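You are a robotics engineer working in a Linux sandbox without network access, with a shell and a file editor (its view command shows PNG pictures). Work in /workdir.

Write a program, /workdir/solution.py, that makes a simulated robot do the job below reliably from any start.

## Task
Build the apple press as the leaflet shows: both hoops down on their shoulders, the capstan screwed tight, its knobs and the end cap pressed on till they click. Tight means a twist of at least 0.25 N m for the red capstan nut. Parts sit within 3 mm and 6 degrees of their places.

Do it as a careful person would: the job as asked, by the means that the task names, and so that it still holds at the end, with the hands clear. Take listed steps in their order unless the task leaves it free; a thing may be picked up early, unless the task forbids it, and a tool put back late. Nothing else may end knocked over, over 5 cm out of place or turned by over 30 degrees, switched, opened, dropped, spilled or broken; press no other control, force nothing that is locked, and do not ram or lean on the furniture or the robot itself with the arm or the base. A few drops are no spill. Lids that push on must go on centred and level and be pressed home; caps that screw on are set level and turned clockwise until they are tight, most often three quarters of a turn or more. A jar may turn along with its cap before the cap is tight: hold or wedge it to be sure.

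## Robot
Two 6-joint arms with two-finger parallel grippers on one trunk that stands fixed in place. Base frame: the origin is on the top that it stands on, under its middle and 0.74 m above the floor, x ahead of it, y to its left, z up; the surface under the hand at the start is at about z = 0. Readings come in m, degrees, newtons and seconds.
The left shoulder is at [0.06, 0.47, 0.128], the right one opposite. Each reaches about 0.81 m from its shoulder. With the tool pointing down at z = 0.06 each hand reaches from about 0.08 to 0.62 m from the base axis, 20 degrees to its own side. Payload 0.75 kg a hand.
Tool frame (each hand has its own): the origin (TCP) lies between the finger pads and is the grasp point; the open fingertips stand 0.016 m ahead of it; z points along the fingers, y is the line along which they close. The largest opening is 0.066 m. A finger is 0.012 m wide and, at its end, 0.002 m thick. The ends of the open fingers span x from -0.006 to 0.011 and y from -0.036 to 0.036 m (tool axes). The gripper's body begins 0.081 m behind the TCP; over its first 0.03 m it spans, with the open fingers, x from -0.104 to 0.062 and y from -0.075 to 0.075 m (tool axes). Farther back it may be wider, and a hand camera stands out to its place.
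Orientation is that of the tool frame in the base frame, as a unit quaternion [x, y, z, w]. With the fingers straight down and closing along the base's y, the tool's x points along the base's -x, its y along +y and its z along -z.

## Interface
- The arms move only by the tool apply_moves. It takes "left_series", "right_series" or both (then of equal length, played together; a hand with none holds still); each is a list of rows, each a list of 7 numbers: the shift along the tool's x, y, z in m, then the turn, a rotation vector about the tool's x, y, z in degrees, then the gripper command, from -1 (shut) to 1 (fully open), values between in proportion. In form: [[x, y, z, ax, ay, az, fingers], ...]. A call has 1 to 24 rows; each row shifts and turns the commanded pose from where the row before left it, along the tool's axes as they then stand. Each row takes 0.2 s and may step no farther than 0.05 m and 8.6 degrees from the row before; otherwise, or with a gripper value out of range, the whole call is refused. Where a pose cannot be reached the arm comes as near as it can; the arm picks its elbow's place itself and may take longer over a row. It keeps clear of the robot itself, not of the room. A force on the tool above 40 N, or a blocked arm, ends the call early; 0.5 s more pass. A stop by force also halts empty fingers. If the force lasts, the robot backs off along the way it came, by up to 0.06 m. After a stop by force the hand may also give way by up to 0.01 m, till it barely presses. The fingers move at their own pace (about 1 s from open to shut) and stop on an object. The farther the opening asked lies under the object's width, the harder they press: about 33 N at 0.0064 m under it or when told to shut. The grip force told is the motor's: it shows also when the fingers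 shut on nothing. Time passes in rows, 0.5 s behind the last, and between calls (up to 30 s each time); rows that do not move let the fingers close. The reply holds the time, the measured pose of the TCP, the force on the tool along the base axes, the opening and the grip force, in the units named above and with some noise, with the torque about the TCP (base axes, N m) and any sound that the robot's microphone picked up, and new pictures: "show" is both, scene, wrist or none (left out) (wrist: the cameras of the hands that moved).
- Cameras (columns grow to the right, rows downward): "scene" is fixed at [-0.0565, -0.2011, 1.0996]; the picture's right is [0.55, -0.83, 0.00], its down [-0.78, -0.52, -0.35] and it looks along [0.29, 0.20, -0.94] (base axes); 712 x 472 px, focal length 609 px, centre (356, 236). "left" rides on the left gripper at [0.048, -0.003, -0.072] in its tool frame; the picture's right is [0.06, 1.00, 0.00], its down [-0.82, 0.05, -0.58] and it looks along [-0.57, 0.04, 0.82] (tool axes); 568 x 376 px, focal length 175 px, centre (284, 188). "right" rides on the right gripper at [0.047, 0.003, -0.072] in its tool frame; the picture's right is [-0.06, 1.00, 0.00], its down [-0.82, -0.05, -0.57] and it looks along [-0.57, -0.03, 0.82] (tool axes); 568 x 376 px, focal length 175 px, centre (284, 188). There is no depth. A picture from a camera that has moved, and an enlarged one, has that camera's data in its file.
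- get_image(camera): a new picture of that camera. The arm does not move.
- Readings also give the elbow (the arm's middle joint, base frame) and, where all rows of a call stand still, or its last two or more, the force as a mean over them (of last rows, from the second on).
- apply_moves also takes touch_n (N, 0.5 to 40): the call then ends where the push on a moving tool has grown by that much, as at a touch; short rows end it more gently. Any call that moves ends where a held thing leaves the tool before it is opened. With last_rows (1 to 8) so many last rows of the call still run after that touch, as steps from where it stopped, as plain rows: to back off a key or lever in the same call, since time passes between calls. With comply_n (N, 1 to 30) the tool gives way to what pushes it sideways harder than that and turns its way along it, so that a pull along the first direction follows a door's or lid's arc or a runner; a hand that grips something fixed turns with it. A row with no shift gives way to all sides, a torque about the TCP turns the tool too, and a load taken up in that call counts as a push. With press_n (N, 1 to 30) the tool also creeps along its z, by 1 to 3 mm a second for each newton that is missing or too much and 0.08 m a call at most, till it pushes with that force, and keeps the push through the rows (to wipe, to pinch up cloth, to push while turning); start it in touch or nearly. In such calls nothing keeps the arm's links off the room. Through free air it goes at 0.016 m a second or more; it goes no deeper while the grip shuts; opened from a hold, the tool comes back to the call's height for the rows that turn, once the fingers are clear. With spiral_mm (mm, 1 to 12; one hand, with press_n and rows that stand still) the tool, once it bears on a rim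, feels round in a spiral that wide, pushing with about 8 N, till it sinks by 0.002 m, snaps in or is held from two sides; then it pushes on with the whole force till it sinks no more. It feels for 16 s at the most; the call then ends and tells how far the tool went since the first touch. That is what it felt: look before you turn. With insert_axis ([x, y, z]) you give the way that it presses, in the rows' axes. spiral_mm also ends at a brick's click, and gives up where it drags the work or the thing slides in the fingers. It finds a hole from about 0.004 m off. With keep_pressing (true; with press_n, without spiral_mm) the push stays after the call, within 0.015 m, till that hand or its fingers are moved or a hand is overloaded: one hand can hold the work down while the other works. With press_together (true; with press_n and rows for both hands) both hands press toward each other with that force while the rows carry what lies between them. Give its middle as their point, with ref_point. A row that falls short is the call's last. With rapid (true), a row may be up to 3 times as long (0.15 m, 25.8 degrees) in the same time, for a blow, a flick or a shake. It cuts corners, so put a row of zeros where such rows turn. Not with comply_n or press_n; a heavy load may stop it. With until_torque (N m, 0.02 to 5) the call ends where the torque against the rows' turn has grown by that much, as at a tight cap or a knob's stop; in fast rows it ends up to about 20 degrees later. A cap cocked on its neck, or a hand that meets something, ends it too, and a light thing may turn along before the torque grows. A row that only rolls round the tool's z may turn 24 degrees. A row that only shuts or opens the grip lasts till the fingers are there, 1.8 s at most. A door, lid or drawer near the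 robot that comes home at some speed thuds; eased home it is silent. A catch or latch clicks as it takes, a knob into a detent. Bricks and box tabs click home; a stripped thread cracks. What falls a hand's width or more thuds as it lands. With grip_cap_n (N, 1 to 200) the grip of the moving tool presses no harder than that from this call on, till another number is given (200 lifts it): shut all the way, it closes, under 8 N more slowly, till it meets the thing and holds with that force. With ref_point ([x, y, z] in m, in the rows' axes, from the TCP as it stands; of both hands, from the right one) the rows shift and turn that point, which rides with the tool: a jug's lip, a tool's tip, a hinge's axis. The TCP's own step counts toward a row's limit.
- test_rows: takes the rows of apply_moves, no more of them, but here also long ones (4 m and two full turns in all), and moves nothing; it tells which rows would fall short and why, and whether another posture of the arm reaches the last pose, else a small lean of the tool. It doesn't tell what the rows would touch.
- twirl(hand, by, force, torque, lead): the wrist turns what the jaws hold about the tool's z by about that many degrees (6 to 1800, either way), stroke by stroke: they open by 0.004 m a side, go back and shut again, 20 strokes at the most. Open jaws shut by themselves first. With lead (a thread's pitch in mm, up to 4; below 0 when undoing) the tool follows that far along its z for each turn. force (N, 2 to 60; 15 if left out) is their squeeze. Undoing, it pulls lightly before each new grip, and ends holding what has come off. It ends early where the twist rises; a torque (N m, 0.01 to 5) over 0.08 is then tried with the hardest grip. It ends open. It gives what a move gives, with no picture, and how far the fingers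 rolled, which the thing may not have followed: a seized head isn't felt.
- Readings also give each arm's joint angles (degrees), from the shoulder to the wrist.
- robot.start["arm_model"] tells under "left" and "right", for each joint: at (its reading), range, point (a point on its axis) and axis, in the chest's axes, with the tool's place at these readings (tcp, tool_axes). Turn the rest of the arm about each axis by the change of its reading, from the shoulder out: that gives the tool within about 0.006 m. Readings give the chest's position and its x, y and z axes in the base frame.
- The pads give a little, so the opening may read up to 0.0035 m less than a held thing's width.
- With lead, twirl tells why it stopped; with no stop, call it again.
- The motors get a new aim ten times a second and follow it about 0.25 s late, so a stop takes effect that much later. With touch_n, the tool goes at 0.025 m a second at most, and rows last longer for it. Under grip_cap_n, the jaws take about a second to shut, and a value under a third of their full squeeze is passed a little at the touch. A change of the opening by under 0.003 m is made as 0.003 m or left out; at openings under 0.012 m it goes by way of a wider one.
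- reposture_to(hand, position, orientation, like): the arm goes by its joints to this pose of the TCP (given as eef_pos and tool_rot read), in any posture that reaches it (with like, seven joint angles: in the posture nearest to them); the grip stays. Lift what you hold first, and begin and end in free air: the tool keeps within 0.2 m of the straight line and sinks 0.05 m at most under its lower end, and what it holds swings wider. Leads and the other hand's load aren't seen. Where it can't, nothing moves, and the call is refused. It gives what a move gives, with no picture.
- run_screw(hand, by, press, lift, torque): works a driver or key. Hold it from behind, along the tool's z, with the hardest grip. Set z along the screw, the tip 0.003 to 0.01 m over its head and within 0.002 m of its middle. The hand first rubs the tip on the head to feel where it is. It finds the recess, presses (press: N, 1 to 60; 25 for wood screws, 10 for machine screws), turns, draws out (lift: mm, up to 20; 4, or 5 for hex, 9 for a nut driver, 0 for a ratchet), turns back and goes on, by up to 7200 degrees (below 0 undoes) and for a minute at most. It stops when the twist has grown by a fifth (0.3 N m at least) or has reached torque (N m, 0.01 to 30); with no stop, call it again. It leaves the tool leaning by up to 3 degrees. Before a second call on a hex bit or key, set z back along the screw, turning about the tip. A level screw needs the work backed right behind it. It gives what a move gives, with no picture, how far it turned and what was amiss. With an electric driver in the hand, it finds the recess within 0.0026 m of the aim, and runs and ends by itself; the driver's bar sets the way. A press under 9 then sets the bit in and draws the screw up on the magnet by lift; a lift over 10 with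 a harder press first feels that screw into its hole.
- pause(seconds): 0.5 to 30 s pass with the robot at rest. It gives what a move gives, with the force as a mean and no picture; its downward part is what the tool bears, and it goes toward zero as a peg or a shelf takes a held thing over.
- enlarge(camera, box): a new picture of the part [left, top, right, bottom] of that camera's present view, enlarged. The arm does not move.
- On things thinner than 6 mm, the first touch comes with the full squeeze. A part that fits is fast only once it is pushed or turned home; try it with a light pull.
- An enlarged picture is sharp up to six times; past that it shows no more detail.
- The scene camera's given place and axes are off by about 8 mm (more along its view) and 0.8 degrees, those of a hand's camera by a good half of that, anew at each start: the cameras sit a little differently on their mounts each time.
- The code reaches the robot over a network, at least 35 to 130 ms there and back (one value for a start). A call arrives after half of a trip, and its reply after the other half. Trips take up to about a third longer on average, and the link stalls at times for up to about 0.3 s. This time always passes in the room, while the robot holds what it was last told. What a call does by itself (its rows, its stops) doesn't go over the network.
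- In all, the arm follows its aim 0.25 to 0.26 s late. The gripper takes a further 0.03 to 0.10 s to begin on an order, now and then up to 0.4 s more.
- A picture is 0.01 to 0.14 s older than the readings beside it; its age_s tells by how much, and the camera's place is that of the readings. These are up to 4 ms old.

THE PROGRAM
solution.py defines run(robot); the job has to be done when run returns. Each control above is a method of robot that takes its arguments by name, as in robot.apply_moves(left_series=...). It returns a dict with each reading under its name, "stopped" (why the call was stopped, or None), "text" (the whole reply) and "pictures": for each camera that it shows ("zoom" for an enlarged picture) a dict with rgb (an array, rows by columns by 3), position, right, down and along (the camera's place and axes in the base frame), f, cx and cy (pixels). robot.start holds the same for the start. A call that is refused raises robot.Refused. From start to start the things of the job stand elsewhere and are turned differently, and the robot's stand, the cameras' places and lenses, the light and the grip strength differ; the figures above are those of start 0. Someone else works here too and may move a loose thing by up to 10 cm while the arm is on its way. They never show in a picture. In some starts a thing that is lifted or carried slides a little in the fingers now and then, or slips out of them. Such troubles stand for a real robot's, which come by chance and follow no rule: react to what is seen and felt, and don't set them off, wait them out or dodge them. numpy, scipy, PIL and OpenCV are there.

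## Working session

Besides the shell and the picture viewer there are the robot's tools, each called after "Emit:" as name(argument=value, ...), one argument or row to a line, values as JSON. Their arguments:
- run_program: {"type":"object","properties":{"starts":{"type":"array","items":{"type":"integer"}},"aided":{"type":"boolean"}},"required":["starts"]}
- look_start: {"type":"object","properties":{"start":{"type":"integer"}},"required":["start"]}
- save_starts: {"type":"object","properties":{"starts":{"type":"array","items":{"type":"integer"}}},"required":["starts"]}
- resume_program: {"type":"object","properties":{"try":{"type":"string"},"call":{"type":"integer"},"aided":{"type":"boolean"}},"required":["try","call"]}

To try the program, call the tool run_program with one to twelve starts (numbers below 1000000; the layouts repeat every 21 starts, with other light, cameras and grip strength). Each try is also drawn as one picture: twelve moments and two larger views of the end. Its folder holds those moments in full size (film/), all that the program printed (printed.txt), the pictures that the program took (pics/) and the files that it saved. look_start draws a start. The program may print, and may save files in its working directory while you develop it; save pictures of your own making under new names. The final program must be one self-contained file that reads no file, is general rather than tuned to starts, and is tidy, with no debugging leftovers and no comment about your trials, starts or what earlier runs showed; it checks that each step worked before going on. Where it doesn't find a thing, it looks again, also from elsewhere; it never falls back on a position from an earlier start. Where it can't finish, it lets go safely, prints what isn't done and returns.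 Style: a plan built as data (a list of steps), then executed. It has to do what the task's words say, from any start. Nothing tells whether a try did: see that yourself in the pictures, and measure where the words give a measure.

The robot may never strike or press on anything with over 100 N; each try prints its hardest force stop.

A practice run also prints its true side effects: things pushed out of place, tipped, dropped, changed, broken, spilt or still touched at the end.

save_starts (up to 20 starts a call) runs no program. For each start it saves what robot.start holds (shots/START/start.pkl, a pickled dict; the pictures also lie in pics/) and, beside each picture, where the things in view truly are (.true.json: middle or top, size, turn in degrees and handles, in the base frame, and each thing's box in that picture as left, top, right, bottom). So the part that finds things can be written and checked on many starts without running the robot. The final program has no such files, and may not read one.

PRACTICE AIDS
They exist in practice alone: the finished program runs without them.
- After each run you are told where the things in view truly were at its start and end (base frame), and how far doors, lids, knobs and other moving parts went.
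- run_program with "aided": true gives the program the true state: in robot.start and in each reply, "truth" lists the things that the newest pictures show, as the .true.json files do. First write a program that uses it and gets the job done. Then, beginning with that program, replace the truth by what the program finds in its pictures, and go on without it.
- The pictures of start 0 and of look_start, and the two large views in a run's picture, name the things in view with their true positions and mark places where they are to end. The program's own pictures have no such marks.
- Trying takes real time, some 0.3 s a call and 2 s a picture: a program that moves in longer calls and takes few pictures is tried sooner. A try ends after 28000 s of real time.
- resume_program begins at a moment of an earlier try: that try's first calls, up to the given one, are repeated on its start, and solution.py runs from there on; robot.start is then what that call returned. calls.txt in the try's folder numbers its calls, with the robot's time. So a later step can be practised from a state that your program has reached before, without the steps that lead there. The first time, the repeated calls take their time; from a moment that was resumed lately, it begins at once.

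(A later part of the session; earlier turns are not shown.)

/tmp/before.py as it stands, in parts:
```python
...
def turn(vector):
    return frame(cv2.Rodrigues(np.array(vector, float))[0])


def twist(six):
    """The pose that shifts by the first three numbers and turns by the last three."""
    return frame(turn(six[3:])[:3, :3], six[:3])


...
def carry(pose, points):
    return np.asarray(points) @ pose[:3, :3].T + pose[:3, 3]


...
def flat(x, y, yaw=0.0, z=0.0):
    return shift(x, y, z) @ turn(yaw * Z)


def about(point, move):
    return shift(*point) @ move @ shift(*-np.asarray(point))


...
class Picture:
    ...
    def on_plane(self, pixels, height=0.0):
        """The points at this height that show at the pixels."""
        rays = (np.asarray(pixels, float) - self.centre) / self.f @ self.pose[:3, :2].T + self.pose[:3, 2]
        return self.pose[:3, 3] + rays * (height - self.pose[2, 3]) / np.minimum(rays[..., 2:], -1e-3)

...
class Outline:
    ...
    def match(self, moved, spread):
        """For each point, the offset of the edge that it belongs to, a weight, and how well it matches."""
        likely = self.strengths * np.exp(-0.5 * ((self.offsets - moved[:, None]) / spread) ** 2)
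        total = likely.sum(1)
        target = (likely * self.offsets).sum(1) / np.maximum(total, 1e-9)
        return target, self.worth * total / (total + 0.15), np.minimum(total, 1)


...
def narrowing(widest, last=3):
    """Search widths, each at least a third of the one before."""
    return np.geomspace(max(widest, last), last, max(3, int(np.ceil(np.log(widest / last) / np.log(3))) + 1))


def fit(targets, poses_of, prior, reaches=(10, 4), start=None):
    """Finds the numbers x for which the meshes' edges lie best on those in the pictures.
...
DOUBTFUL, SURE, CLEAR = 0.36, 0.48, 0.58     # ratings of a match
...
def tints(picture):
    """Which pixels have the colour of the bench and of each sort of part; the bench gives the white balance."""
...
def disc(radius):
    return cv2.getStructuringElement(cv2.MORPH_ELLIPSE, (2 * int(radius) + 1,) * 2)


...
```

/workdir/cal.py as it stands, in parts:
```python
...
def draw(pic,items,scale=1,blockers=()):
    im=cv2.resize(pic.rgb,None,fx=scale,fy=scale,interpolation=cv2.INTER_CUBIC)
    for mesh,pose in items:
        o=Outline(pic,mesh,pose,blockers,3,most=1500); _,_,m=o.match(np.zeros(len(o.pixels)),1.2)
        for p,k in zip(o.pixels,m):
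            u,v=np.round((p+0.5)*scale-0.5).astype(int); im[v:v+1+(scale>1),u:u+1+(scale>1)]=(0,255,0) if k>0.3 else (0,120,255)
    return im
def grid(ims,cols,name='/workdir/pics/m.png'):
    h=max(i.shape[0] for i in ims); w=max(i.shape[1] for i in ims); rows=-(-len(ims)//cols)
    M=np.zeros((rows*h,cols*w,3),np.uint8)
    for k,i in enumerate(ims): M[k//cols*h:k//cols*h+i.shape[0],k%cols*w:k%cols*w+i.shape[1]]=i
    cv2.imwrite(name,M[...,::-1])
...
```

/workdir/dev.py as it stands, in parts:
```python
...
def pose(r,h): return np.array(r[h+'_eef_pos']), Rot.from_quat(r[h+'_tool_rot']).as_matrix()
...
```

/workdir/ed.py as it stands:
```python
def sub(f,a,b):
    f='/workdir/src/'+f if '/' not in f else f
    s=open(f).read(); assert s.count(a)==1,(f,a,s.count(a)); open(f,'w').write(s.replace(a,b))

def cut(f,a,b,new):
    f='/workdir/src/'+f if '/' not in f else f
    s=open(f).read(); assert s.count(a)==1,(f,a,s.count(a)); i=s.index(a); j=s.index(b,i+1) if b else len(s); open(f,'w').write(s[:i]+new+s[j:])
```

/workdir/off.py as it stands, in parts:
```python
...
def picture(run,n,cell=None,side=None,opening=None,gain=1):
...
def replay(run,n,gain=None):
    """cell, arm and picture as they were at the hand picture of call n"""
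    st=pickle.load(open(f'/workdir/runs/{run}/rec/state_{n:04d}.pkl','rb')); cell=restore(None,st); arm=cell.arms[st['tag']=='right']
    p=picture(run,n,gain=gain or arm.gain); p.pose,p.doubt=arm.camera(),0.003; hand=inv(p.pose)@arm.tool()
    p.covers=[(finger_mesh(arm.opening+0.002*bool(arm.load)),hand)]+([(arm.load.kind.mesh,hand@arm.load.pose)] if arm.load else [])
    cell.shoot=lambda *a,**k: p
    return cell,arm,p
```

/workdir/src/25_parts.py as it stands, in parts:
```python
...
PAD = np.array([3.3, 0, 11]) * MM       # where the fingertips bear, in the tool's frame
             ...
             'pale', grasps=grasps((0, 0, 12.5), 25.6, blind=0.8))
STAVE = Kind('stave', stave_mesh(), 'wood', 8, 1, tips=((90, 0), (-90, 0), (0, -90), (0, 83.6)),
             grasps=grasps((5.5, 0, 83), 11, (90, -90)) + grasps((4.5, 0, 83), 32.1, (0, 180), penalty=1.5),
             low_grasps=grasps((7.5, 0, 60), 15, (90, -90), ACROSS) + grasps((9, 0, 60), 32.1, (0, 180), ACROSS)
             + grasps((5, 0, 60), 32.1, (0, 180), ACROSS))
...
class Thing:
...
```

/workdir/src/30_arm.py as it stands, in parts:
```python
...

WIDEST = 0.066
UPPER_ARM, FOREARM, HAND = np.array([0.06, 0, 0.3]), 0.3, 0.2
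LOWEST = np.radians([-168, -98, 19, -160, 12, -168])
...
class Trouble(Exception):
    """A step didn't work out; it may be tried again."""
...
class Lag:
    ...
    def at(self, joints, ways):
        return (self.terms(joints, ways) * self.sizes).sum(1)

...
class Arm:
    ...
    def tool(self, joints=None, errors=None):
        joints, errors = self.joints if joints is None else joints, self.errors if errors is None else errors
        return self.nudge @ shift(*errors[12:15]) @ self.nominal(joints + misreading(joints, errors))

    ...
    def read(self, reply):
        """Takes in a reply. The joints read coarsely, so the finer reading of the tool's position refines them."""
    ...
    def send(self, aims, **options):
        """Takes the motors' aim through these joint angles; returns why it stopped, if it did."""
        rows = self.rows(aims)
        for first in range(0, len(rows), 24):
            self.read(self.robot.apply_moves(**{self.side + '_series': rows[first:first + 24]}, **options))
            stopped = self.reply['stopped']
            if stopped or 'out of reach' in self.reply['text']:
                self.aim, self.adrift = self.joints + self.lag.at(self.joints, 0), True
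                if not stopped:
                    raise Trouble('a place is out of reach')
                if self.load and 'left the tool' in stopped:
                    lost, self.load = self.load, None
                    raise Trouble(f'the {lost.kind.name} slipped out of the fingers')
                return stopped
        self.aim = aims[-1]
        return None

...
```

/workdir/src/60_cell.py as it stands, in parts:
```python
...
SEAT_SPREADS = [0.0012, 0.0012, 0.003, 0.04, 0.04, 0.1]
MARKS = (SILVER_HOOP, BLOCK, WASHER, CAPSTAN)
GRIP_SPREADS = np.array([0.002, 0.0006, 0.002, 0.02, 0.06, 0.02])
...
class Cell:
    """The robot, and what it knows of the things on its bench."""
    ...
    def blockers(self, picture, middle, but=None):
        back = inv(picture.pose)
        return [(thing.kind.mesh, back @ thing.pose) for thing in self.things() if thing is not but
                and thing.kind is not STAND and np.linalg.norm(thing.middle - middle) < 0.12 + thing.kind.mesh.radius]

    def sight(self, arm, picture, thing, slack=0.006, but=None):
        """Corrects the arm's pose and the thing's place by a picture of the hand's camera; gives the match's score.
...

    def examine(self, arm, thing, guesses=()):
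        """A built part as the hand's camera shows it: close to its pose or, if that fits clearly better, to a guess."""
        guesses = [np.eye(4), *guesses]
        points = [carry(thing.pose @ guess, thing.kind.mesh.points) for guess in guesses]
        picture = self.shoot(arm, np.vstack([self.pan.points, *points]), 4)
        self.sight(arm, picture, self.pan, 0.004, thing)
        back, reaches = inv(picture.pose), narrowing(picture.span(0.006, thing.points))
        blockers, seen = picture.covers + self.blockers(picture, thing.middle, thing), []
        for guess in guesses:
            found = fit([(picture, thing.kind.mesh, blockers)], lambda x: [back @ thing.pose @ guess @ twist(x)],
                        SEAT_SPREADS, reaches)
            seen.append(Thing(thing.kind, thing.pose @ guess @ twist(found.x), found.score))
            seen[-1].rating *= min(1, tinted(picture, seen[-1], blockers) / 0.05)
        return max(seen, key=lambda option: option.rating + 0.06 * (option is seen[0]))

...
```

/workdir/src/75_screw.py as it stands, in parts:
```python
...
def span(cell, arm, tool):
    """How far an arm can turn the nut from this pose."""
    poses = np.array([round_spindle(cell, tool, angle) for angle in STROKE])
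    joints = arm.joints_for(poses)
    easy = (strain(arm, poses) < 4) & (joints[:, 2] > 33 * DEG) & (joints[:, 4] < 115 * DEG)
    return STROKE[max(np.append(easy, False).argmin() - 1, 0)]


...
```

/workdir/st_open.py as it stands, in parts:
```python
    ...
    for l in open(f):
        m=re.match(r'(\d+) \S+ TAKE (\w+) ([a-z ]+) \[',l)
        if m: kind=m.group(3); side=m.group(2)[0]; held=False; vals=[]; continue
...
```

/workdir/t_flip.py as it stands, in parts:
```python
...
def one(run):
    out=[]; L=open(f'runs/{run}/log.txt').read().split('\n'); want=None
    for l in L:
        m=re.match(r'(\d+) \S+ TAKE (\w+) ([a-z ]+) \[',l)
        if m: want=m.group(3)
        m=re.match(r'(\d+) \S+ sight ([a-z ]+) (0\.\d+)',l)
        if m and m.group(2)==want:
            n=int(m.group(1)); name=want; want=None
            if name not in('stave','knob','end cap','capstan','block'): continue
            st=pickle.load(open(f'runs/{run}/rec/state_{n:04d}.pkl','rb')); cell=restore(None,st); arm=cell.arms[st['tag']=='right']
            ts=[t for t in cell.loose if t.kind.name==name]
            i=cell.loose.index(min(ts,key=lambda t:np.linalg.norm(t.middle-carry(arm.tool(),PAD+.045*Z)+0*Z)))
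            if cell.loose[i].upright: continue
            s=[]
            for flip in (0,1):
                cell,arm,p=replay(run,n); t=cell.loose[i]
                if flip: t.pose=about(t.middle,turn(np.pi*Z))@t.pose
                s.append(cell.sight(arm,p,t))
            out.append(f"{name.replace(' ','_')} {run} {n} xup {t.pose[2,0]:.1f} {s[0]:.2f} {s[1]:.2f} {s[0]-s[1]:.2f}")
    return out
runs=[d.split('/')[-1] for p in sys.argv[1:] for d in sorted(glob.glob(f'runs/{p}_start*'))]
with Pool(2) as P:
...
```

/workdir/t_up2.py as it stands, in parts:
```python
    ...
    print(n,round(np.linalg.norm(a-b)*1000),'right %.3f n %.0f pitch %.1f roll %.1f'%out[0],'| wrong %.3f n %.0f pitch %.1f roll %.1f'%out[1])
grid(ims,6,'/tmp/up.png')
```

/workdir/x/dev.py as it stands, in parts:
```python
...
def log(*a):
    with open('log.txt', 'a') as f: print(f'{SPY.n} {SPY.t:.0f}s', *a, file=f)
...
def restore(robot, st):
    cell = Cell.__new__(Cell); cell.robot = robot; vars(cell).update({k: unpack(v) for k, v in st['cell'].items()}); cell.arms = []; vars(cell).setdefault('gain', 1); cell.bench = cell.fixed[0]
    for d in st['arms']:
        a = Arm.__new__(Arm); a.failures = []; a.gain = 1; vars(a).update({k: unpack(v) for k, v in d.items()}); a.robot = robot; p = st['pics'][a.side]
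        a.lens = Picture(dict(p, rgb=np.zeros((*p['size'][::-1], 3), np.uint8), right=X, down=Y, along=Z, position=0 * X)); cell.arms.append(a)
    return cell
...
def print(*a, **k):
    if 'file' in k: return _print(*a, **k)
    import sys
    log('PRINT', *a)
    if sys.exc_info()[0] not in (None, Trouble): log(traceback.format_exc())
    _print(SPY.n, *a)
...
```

```bash
cd /workdir && python3 - <<'EOF'
from ed import *
sub('src/25_parts.py','(0, 83.6)','(0, 95.5)')
sub('src/30_arm.py',"WIDEST = 0.066\n","WIDEST, EMPTY = 0.066, 0.0007       # openings: the largest, and one at which the fingers hold nothing\n")
sub('src/30_arm.py',"""            if stopped or 'out of reach' in self.reply['text']:
                self.aim, self.adrift = self.joints + self.lag.at(self.joints, 0), True
                if not stopped:
                    raise Trouble('a place is out of reach')
                if self.load and 'left the tool' in stopped:
                    lost, self.load = self.load, None
                    raise Trouble(f'the {lost.kind.name} slipped out of the fingers')
                return stopped
""","""            slipped = self.load and ('left the tool' in (stopped or '') or self.opening < EMPTY)
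            if stopped or slipped or 'out of reach' in self.reply['text']:
                self.aim, self.adrift = self.joints + self.lag.at(self.joints, 0), True
                if slipped:
                    lost, self.load = self.load, None
                    raise Trouble(f'the {lost.kind.name} slipped out of the fingers')
                if not stopped:
                    raise Trouble('a place is out of reach')
                return stopped
""")
sub('src/60_cell.py','''    def examine(self, arm''','''    def reconsider(self, picture, thing):
        """A lying part as a close picture shows it best: with any side up, either end first, and perhaps propped up."""
        middle, back, options = thing.middle, inv(picture.pose), []
        targets = [(picture, thing.kind.mesh, picture.covers + self.blockers(picture, middle, thing))]
        for rest, flip in itertools.product(thing.kind.rests[1:], (0, np.pi)):
            yaw = flip + np.arctan2(*thing.pose[1::-1, 2]) - np.arctan2(*rest[1::-1, 2])
            guess = flat(*middle[:2], yaw, middle[2] - carry(rest, thing.kind.mesh.middle)[2]) @ rest
            found = fit(targets, lambda x: [back @ about(middle, twist(x)) @ guess], LYING_SPREADS,
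                        narrowing(picture.span(0.012, thing.points)))
            options.append(Thing(thing.kind, about(middle, twist(found.x)) @ guess, found.score))
        return max(options, key=lambda option: option.rating)

    def examine(self, arm''')
sub('src/60_cell.py',"MARKS = (","LYING_SPREADS = [0.004, 0.004, 0.003, 0.1, 0.1, 0.1]\nMARKS = (")
EOF
cat > t_flip2.py <<'EOF'
from off import *
import sys,re,copy
from multiprocessing import Pool
def one(run):
    out=[]; L=open(f'runs/{run}/log.txt').read().split('\n'); want=None
    for l in L:
        m=re.match(r'(\d+) \S+ TAKE (\w+) ([a-z ]+) \[',l)
        if m: want=m.group(3)
        m=re.match(r'(\d+) \S+ sight ([a-z ]+) (0\.\d+)',l)
        if m and m.group(2)==want:
            n=int(m.group(1)); name=want; want=None
            if name not in('stave','knob','end cap','capstan','block'): continue
            try: st=pickle.load(open(f'runs/{run}/rec/state_{n:04d}.pkl','rb'))
            except FileNotFoundError: continue
            cell=restore(None,st); arm=cell.arms[st['tag']=='right']
            ts=[t for t in cell.loose if t.kind.name==name]
            i=cell.loose.index(min(ts,key=lambda t:np.linalg.norm(t.middle-carry(arm.tool(),PAD+.045*Z)+0*Z)))
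            if cell.loose[i].upright: continue
            s=[]
            for flip in (0,1):
                cell,arm,p=replay(run,n); t=cell.loose[i]; was=t.pose
                if flip: t.pose=about(t.middle,turn(np.pi*Z))@t.pose
                t0=time.time(); sc=cell.sight(arm,p,t); r=cell.reconsider(p,t)
                s.append(f"{sc:.2f} {r.rating:.2f} {r.rating-sc:.2f} ax {np.degrees(np.arccos(np.clip(r.pose[:3,2]@was[:3,2],-1,1))):.0f} dz {(r.middle-t.middle)[2]*1000:.1f} xup {r.pose[2,0]:.1f}")
            out.append(f"{name.replace(' ','_')} {run} {n} xup {was[2,0]:.1f} | {s[0]} | {s[1]} t {time.time()-t0:.1f}")
    return out
runs=[d.split('/')[-1] for p in sys.argv[1:] for d in sorted(glob.glob(f'runs/{p}_start*'))]
with Pool(2) as P:
    for o in P.imap(one,runs):
        for l in o: print(l,flush=True)
EOF
timeout 570 python3 t_flip2.py 033 035 036 040 053 054 055 > /tmp/flip2.txt; wc -l /tmp/flip2.txt; grep -v ^knob /tmp/flip2.txt; grep ^knob /tmp/flip2.txt | sort -k9,9 -g -r | head -8;  grep ^knob /tmp/flip2.txt | sort -k19,19 -g | head -5
```

```text
153 /tmp/flip2.txt
stave 033_start1 351 xup 0.0 | 0.72 0.73 0.01 ax 0 dz 0.2 xup -0.0 | 0.00 0.73 0.73 ax 1 dz 1.4 xup -0.0 t 0.3
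stave 033_start11 419 xup 1.0 | 0.75 0.75 0.00 ax 0 dz -0.1 xup 1.0 | 0.43 0.75 0.32 ax 0 dz -8.9 xup 1.0 t 0.3
stave 033_start13 391 xup 1.0 | 0.72 0.72 0.00 ax 0 dz 0.1 xup 1.0 | 0.38 0.72 0.34 ax 1 dz -1.5 xup 1.0 t 0.3
stave 033_start5 403 xup 1.0 | 0.66 0.70 0.04 ax 1 dz -0.1 xup 1.0 | 0.39 0.70 0.30 ax 2 dz -1.2 xup 1.0 t 0.3
capstan 035_start5 641 xup 0.0 | 0.46 0.46 -0.00 ax 2 dz 0.1 xup -0.1 | 0.38 0.46 0.08 ax 2 dz -0.6 xup -0.1 t 0.3
stave 036_start32 351 xup 1.0 | 0.76 0.76 -0.00 ax 1 dz 0.0 xup 1.0 | 0.46 0.76 0.30 ax 0 dz -9.0 xup 1.0 t 0.3
stave 040_start22 312 xup 0.0 | 0.74 0.75 0.01 ax 0 dz 0.2 xup -0.0 | 0.00 0.75 0.75 ax 1 dz 0.5 xup -0.0 t 0.3
stave 040_start22 343 xup 0.0 | 0.75 0.76 0.01 ax 0 dz 0.2 xup -0.0 | 0.00 0.76 0.76 ax 1 dz 0.6 xup -0.0 t 0.3
stave 040_start26 354 xup 0.0 | 0.68 0.68 0.00 ax 0 dz 0.3 xup 0.0 | 0.00 0.69 0.69 ax 0 dz 2.6 xup 0.0 t 0.3
stave 040_start30 346 xup 1.0 | 0.72 0.74 0.02 ax 1 dz -0.3 xup 1.0 | 0.45 0.74 0.30 ax 1 dz -9.3 xup 1.0 t 0.3
stave 040_start38 354 xup -1.0 | 0.00 0.37 0.37 ax 2 dz 2.4 xup -1.0 | 0.00 0.38 0.38 ax 2 dz 2.4 xup -1.0 t 0.3
stave 040_start38 380 xup -1.0 | 0.45 0.62 0.17 ax 10 dz 5.4 xup 1.0 | 0.38 0.57 0.19 ax 11 dz 4.3 xup 1.0 t 0.3
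stave 040_start38 400 xup 1.0 | 0.71 0.71 0.01 ax 6 dz -4.5 xup -1.0 | 0.44 0.71 0.28 ax 5 dz -13.6 xup -1.0 t 0.3
stave 053_start62 377 xup 1.0 | 0.74 0.74 -0.00 ax 0 dz -0.0 xup 1.0 | 0.00 0.74 0.74 ax 0 dz 0.6 xup 1.0 t 0.3
stave 053_start62 410 xup 1.0 | 0.65 0.71 0.06 ax 5 dz -4.4 xup -1.0 | 0.36 0.71 0.35 ax 5 dz -5.2 xup -1.0 t 0.3
stave 053_start62 443 xup 1.0 | 0.75 0.76 0.01 ax 0 dz 0.0 xup 1.0 | 0.00 0.76 0.76 ax 0 dz 0.8 xup 1.0 t 0.3
stave 053_start62 477 xup 1.0 | 0.62 0.70 0.08 ax 5 dz -4.3 xup -1.0 | 0.00 0.70 0.70 ax 5 dz -1.7 xup -1.0 t 0.3
stave 053_start62 510 xup 1.0 | 0.76 0.77 0.01 ax 0 dz 0.1 xup 1.0 | 0.39 0.77 0.38 ax 1 dz 6.7 xup 1.0 t 0.3
stave 053_start62 560 xup 1.0 | 0.72 0.69 -0.04 ax 0 dz 0.3 xup 1.0 | 0.00 0.68 0.68 ax 1 dz 2.3 xup 1.0 t 0.3
stave 053_start62 594 xup 1.0 | 0.76 0.76 0.00 ax 0 dz 0.0 xup 1.0 | 0.00 0.76 0.76 ax 0 dz 0.1 xup 1.0 t 0.3
stave 054_start62 638 xup 1.0 | 0.70 0.73 0.02 ax 1 dz 0.5 xup 1.0 | 0.00 0.73 0.73 ax 1 dz 2.6 xup 1.0 t 0.3
stave 054_start62 673 xup 1.0 | 0.70 0.67 -0.03 ax 6 dz -5.3 xup -1.0 | 0.00 0.67 0.67 ax 6 dz -5.5 xup -1.0 t 0.3
stave 054_start62 695 xup 1.0 | 0.67 0.68 0.01 ax 0 dz 0.4 xup 1.0 | 0.00 0.68 0.68 ax 1 dz 4.4 xup 1.0 t 0.3
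stave 054_start62 733 xup 1.0 | 0.71 0.72 0.02 ax 0 dz 0.1 xup 1.0 | 0.00 0.72 0.72 ax 0 dz 1.3 xup 1.0 t 0.3
stave 054_start62 770 xup 1.0 | 0.66 0.68 0.02 ax 5 dz -4.4 xup -1.0 | 0.38 0.68 0.29 ax 5 dz -5.4 xup -1.0 t 0.3
stave 054_start62 807 xup 1.0 | 0.65 0.66 0.01 ax 0 dz -0.0 xup 1.0 | 0.00 0.66 0.66 ax 0 dz 0.3 xup 1.0 t 0.3
stave 055_start64 318 xup 0.0 | 0.77 0.78 0.01 ax 0 dz 0.2 xup -0.0 | 0.00 0.78 0.78 ax 1 dz 0.4 xup -0.0 t 0.3
capstan 055_start72 545 xup 0.0 | 0.56 0.58 0.01 ax 6 dz 0.0 xup 0.0 | 0.00 0.58 0.58 ax 6 dz 1.1 xup 0.0 t 0.4
knob 033_start8 733 xup -1.0 | 0.00 0.67 0.67 ax 173 dz 0.7 xup -1.0 | 0.66 0.67 0.01 ax 173 dz -0.0 xup -1.0 t 0.1
knob 036_start18 744 xup -1.0 | 0.65 0.71 0.06 ax 2 dz -0.2 xup -1.0 | 0.00 0.72 0.72 ax 2 dz -1.2 xup -1.0 t 0.2
knob 033_start8 760 xup 1.0 | 0.62 0.68 0.06 ax 2 dz 0.7 xup -1.0 | 0.00 0.68 0.68 ax 2 dz 1.7 xup -1.0 t 0.2
knob 053_start56 749 xup -1.0 | 0.63 0.68 0.05 ax 2 dz -0.1 xup -1.0 | 0.00 0.68 0.68 ax 2 dz 0.1 xup -1.0 t 0.2
knob 053_start60 786 xup -1.0 | 0.60 0.64 0.04 ax 2 dz -0.2 xup -1.0 | 0.00 0.64 0.64 ax 2 dz -1.7 xup -1.0 t 0.2
knob 040_start31 758 xup -1.0 | 0.66 0.69 0.04 ax 1 dz 0.0 xup -1.0 | 0.00 0.69 0.69 ax 1 dz 3.3 xup -1.0 t 0.2
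knob 055_start66 837 xup -1.0 | 0.70 0.73 0.03 ax 1 dz -0.1 xup -1.0 | 0.00 0.73 0.73 ax 2 dz 0.9 xup -1.0 t 0.2
knob 053_start59 665 xup 1.0 | 0.67 0.70 0.03 ax 2 dz 0.5 xup -1.0 | 0.00 0.70 0.70 ax 2 dz 0.6 xup -1.0 t 0.2
knob 033_start8 733 xup -1.0 | 0.00 0.67 0.67 ax 173 dz 0.7 xup -1.0 | 0.66 0.67 0.01 ax 173 dz -0.0 xup -1.0 t 0.1
knob 040_start33 683 xup -1.0 | 0.69 0.69 -0.00 ax 0 dz 0.0 xup -1.0 | 0.41 0.42 0.01 ax 1 dz 0.1 xup -0.9 t 0.2
knob 053_start54 678 xup -1.0 | 0.69 0.70 0.01 ax 2 dz 0.0 xup -1.0 | 0.39 0.40 0.01 ax 2 dz -0.8 xup -1.0 t 0.2
knob 036_start32 765 xup -1.0 | 0.69 0.70 0.00 ax 1 dz 0.1 xup -1.0 | 0.39 0.65 0.26 ax 3 dz -0.4 xup -1.0 t 0.2
knob 036_start20 846 xup -1.0 | 0.68 0.68 -0.00 ax 0 dz 0.0 xup -1.0 | 0.38 0.66 0.28 ax 1 dz -1.0 xup -1.0 t 0.2
```

```bash
cd /workdir && cat > t_up3.py <<'EOF'
from off import *
ims=[]
for run,n in (('040_start38',400),('053_start62',410),('053_start62',477),('054_start62',673),('054_start62',770),('033_start5',403)):
    cell,arm,p=replay(run,n)
    t=min((t for t in cell.loose if t.kind is STAVE),key=lambda t:np.linalg.norm(t.middle-carry(arm.tool(),PAD+.045*Z)))
    cell.sight(arm,p,t); r=cell.reconsider(p,t)
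    ims+=[draw(p,[(STAVE.mesh,inv(p.pose)@q.pose)],1,p.covers)[:,150:420] for q in (t,r)]
grid(ims,6,'/tmp/up.png')
EOF
python3 t_up3.py
```

```text
(no output)
```

View /tmp/up.png

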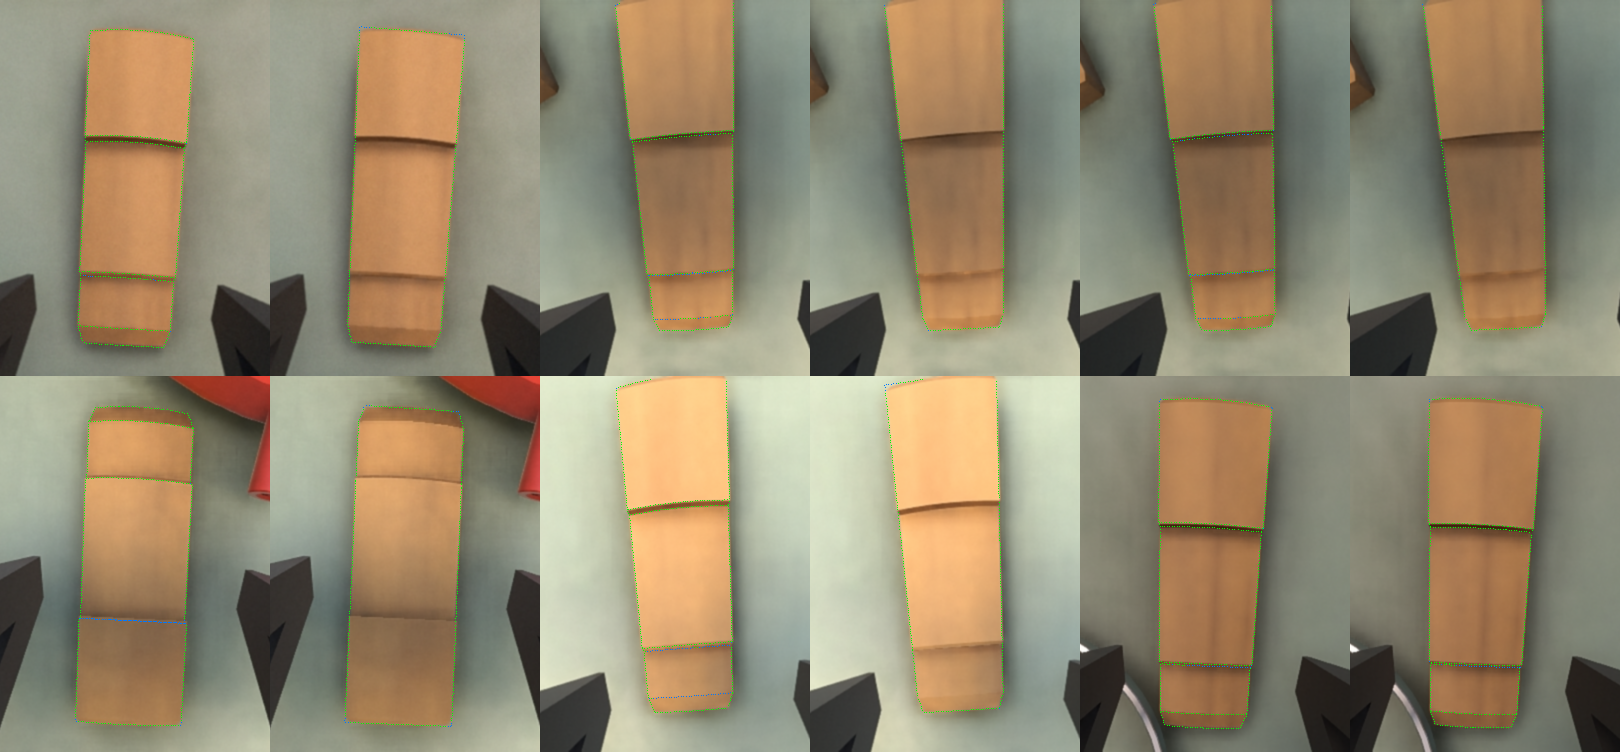

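```bash
cd /workdir && python3 - <<'EOF'
from ed import *
cut('src/60_cell.py','    def reconsider(','    def examine(self, arm','''    def reconsider(self, picture, thing):
        """Tries a lying part with any side up and either end first, flat or propped; tells whether it lies otherwise.

        A way to lie that shows more of the picture's edges beats one that only has the right outline.
        """
        middle, back, options = thing.middle, inv(picture.pose), []
        targets = [(picture, thing.kind.mesh, picture.covers + self.blockers(picture, middle, thing))]
        for rest, flip in itertools.product(thing.kind.rests[1:], (0, np.pi)):
            yaw = flip + np.arctan2(*thing.pose[1::-1, 2]) - np.arctan2(*rest[1::-1, 2])
            guess = flat(*middle[:2], yaw, middle[2] - carry(rest, thing.kind.mesh.middle)[2]) @ rest
            found = fit(targets, lambda x: [back @ about(middle, twist(x)) @ guess], LYING_SPREADS,
                        narrowing(picture.span(0.012, thing.points)))
            evidence = (found.score - 0.2 - 0.3 * np.linalg.norm(found.x[3:5])) * found.counts[0]
            options.append((evidence, found.score, about(middle, twist(found.x)) @ guess))
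        self.options = options
        _, score, pose = max(options, key=lambda option: option[0])
        otherwise = score > SURE and np.abs(pose - thing.pose)[:3, [0, 2] if thing.kind is STAVE else 2].max() > 0.14
        if otherwise:
            thing.pose = pose
        return otherwise

''')
s=open('t_flip2.py').read()
a=s.index("                t0=time.time()"); b=s.index("            out.append")
s=s[:a]+'''                t0=time.time(); sc=cell.sight(arm,p,t); r=cell.reconsider(p,t); o=sorted(cell.options,key=lambda o:-o[0])
                s.append(f"{sc:.2f} {int(r)} ax {np.degrees(np.arccos(np.clip(t.pose[:3,2]@was[:3,2],-1,1))):.0f} xup {t.pose[2,0]:.1f} best {o[0][1]:.2f} ev {o[0][0]:.0f} {o[1][0]:.0f}")
'''+s[b:]
open('t_flip2.py','w').write(s)
EOF
timeout 570 python3 t_flip2.py 033 035 036 040 053 054 055 > /tmp/flip2.txt; wc -l /tmp/flip2.txt; grep -v ^knob /tmp/flip2.txt; echo; grep ^knob /tmp/flip2.txt | awk '$8!=0 || $20!=1 || $22>10'
cat > t_up4.py <<'EOF'
from off import *
run='056_start76'
cell=Cell.__new__(Cell); cell.fixed=[];cell.built=[];cell.loose=[];cell.pan=None
for n,topup,rows in ((339,1,None),(363,1,None),(388,0,None),(405,1,None),(425,1,340),(462,0,None)):
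    p=picture(run,n); p.doubt=.003
    t=tints(p)['wood'].astype(np.uint8); t[rows or 999:]=0
    _,lab,st,c=cv2.connectedComponentsWithStats(cv2.morphologyEx(t,cv2.MORPH_OPEN,disc(3)))
    ys,xs=np.nonzero(lab==lab[p.size[1]//2,p.size[0]//2]); ys0,ys1=ys.min(),ys.max()
    a=p.on_plane(np.array([xs[ys<ys0+25].mean(),ys0]),.016); b=p.on_plane(np.array([xs[ys>ys1-25].mean(),ys1]),.016)
    mid=(a+b)/2; out=[]
    for flip,k in ((0,4),(1,4),(0,3),(1,3)):
        d=(a-b)*(1 if topup!=flip else -1)
        rest=STAVE.rests[k]; z=rest[:3,2]
        th=Thing(STAVE,flat(*mid[:2],np.arctan2(d[1],d[0])-np.arctan2(z[1],z[0]))@rest)
        r=cell.reconsider(p,th); o=sorted(cell.options,key=lambda o:-o[0])
        out.append(f"{int(r)} right={th.pose[:3,2]@(a-b)*(2*topup-1)>0 and th.pose[2,0]<-.9} ev {o[0][0]:.0f} {o[1][0]:.0f} {o[2][0]:.0f}")
    print(n,*out,sep=' | ')
EOF
python3 t_up4.py
```

```text
153 /tmp/flip2.txt
stave 033_start1 351 xup 0.0 | 0.72 0 ax 0 xup 0.0 best 0.73 ev 189 40 | 0.00 1 ax 1 xup -0.0 best 0.73 ev 190 44 t 0.3
stave 033_start11 419 xup 1.0 | 0.75 0 ax 0 xup 1.0 best 0.75 ev 261 165 | 0.43 1 ax 0 xup 1.0 best 0.75 ev 260 164 t 0.3
stave 033_start13 391 xup 1.0 | 0.72 0 ax 0 xup 1.0 best 0.72 ev 246 167 | 0.38 1 ax 1 xup 1.0 best 0.72 ev 244 167 t 0.3
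stave 033_start5 403 xup 1.0 | 0.66 0 ax 0 xup 1.0 best 0.70 ev 234 165 | 0.39 1 ax 2 xup 1.0 best 0.70 ev 232 163 t 0.3
capstan 035_start5 641 xup 0.0 | 0.46 0 ax 0 xup 0.0 best 0.46 ev 114 114 | 0.38 0 ax 180 xup 0.0 best 0.46 ev 113 97 t 0.3
stave 036_start32 351 xup 1.0 | 0.76 0 ax 0 xup 1.0 best 0.76 ev 265 170 | 0.46 1 ax 0 xup 1.0 best 0.76 ev 266 169 t 0.3
stave 040_start22 312 xup 0.0 | 0.74 0 ax 0 xup 0.0 best 0.75 ev 192 37 | 0.00 1 ax 1 xup -0.0 best 0.75 ev 190 37 t 0.3
stave 040_start22 343 xup 0.0 | 0.75 0 ax 0 xup 0.0 best 0.76 ev 194 35 | 0.00 1 ax 1 xup -0.0 best 0.76 ev 192 38 t 0.3
stave 040_start26 354 xup 0.0 | 0.68 0 ax 0 xup 0.0 best 0.68 ev 183 18 | 0.00 1 ax 0 xup 0.0 best 0.69 ev 185 17 t 0.3
stave 040_start30 346 xup 1.0 | 0.72 0 ax 0 xup 1.0 best 0.74 ev 253 165 | 0.45 1 ax 1 xup 1.0 best 0.74 ev 255 161 t 0.3
stave 040_start38 354 xup -1.0 | 0.00 0 ax 0 xup -1.0 best 0.35 ev 52 44 | 0.00 0 ax 167 xup -1.0 best 0.35 ev 52 44 t 0.3
stave 040_start38 380 xup -1.0 | 0.45 1 ax 10 xup 1.0 best 0.62 ev 149 92 | 0.38 1 ax 11 xup 1.0 best 0.57 ev 126 97 t 0.3
stave 040_start38 400 xup 1.0 | 0.71 0 ax 0 xup 1.0 best 0.70 ev 237 167 | 0.44 1 ax 1 xup 1.0 best 0.70 ev 235 166 t 0.3
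stave 053_start62 377 xup 1.0 | 0.74 0 ax 0 xup 1.0 best 0.74 ev 246 174 | 0.00 1 ax 0 xup 1.0 best 0.74 ev 245 174 t 0.3
stave 053_start62 410 xup 1.0 | 0.65 0 ax 0 xup 1.0 best 0.65 ev 201 148 | 0.36 1 ax 1 xup 1.0 best 0.66 ev 202 147 t 0.3
stave 053_start62 443 xup 1.0 | 0.75 0 ax 0 xup 1.0 best 0.76 ev 259 169 | 0.00 1 ax 0 xup 1.0 best 0.76 ev 257 170 t 0.3
stave 053_start62 477 xup 1.0 | 0.62 0 ax 0 xup 1.0 best 0.63 ev 192 144 | 0.00 1 ax 1 xup 1.0 best 0.62 ev 187 146 t 0.3
stave 053_start62 510 xup 1.0 | 0.76 0 ax 0 xup 1.0 best 0.77 ev 262 134 | 0.39 1 ax 1 xup 1.0 best 0.77 ev 260 135 t 0.4
stave 053_start62 560 xup 1.0 | 0.72 0 ax 0 xup 1.0 best 0.69 ev 191 159 | 0.00 1 ax 1 xup 1.0 best 0.68 ev 190 159 t 0.3
stave 053_start62 594 xup 1.0 | 0.76 0 ax 0 xup 1.0 best 0.76 ev 200 158 | 0.00 1 ax 0 xup 1.0 best 0.76 ev 200 158 t 0.4
stave 054_start62 638 xup 1.0 | 0.70 0 ax 0 xup 1.0 best 0.73 ev 188 156 | 0.00 1 ax 1 xup 1.0 best 0.73 ev 184 155 t 0.3
stave 054_start62 673 xup 1.0 | 0.70 0 ax 0 xup 1.0 best 0.66 ev 195 156 | 0.00 1 ax 2 xup 1.0 best 0.66 ev 194 156 t 0.3
stave 054_start62 695 xup 1.0 | 0.67 0 ax 0 xup 1.0 best 0.68 ev 225 154 | 0.00 1 ax 1 xup 1.0 best 0.68 ev 224 153 t 0.3
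stave 054_start62 733 xup 1.0 | 0.71 0 ax 0 xup 1.0 best 0.72 ev 239 136 | 0.00 1 ax 0 xup 1.0 best 0.72 ev 236 136 t 0.3
stave 054_start62 770 xup 1.0 | 0.66 0 ax 0 xup 1.0 best 0.66 ev 215 145 | 0.38 1 ax 0 xup 1.0 best 0.66 ev 213 144 t 0.3
stave 054_start62 807 xup 1.0 | 0.65 0 ax 0 xup 1.0 best 0.66 ev 208 114 | 0.00 1 ax 0 xup 1.0 best 0.66 ev 206 113 t 0.3
stave 055_start64 318 xup 0.0 | 0.77 0 ax 0 xup 0.0 best 0.78 ev 198 35 | 0.00 1 ax 1 xup -0.0 best 0.78 ev 196 40 t 0.4
capstan 055_start72 545 xup 0.0 | 0.56 0 ax 0 xup 0.0 best 0.57 ev 154 145 | 0.00 1 ax 1 xup 0.0 best 0.57 ev 158 143 t 0.4

knob 033_start8 733 xup -1.0 | 0.00 1 ax 173 xup -1.0 best 0.67 ev 153 31 | 0.66 0 ax 174 xup -1.0 best 0.67 ev 153 32 t 0.1
knob 040_start33 683 xup -1.0 | 0.69 0 ax 0 xup -1.0 best 0.69 ev 154 67 | 0.41 0 ax 174 xup -1.0 best 0.41 ev 65 34 t 0.2
knob 053_start54 678 xup -1.0 | 0.69 0 ax 0 xup -1.0 best 0.70 ev 159 59 | 0.39 0 ax 174 xup -1.0 best 0.39 ev 59 50 t 0.2
339 | 0 right=True ev 197 151 143 | 1 right=True ev 197 151 138 | 1 right=True ev 197 152 149 | 1 right=True ev 197 152 150
363 | 0 right=True ev 186 148 139 | 1 right=True ev 186 148 139 | 1 right=True ev 178 148 139 | 1 right=True ev 179 148 139
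388 | 0 right=True ev 185 161 157 | 1 right=True ev 186 161 158 | 1 right=True ev 187 161 156 | 1 right=True ev 186 161 156
405 | 0 right=True ev 199 152 147 | 1 right=True ev 199 152 147 | 1 right=True ev 199 152 147 | 1 right=True ev 199 152 147
425 | 0 right=True ev 169 139 136 | 1 right=True ev 169 138 136 | 1 right=True ev 168 139 135 | 1 right=True ev 168 139 135
462 | 0 right=True ev 180 161 130 | 1 right=True ev 180 161 130 | 1 right=True ev 180 161 130 | 1 right=True ev 180 161 130
```

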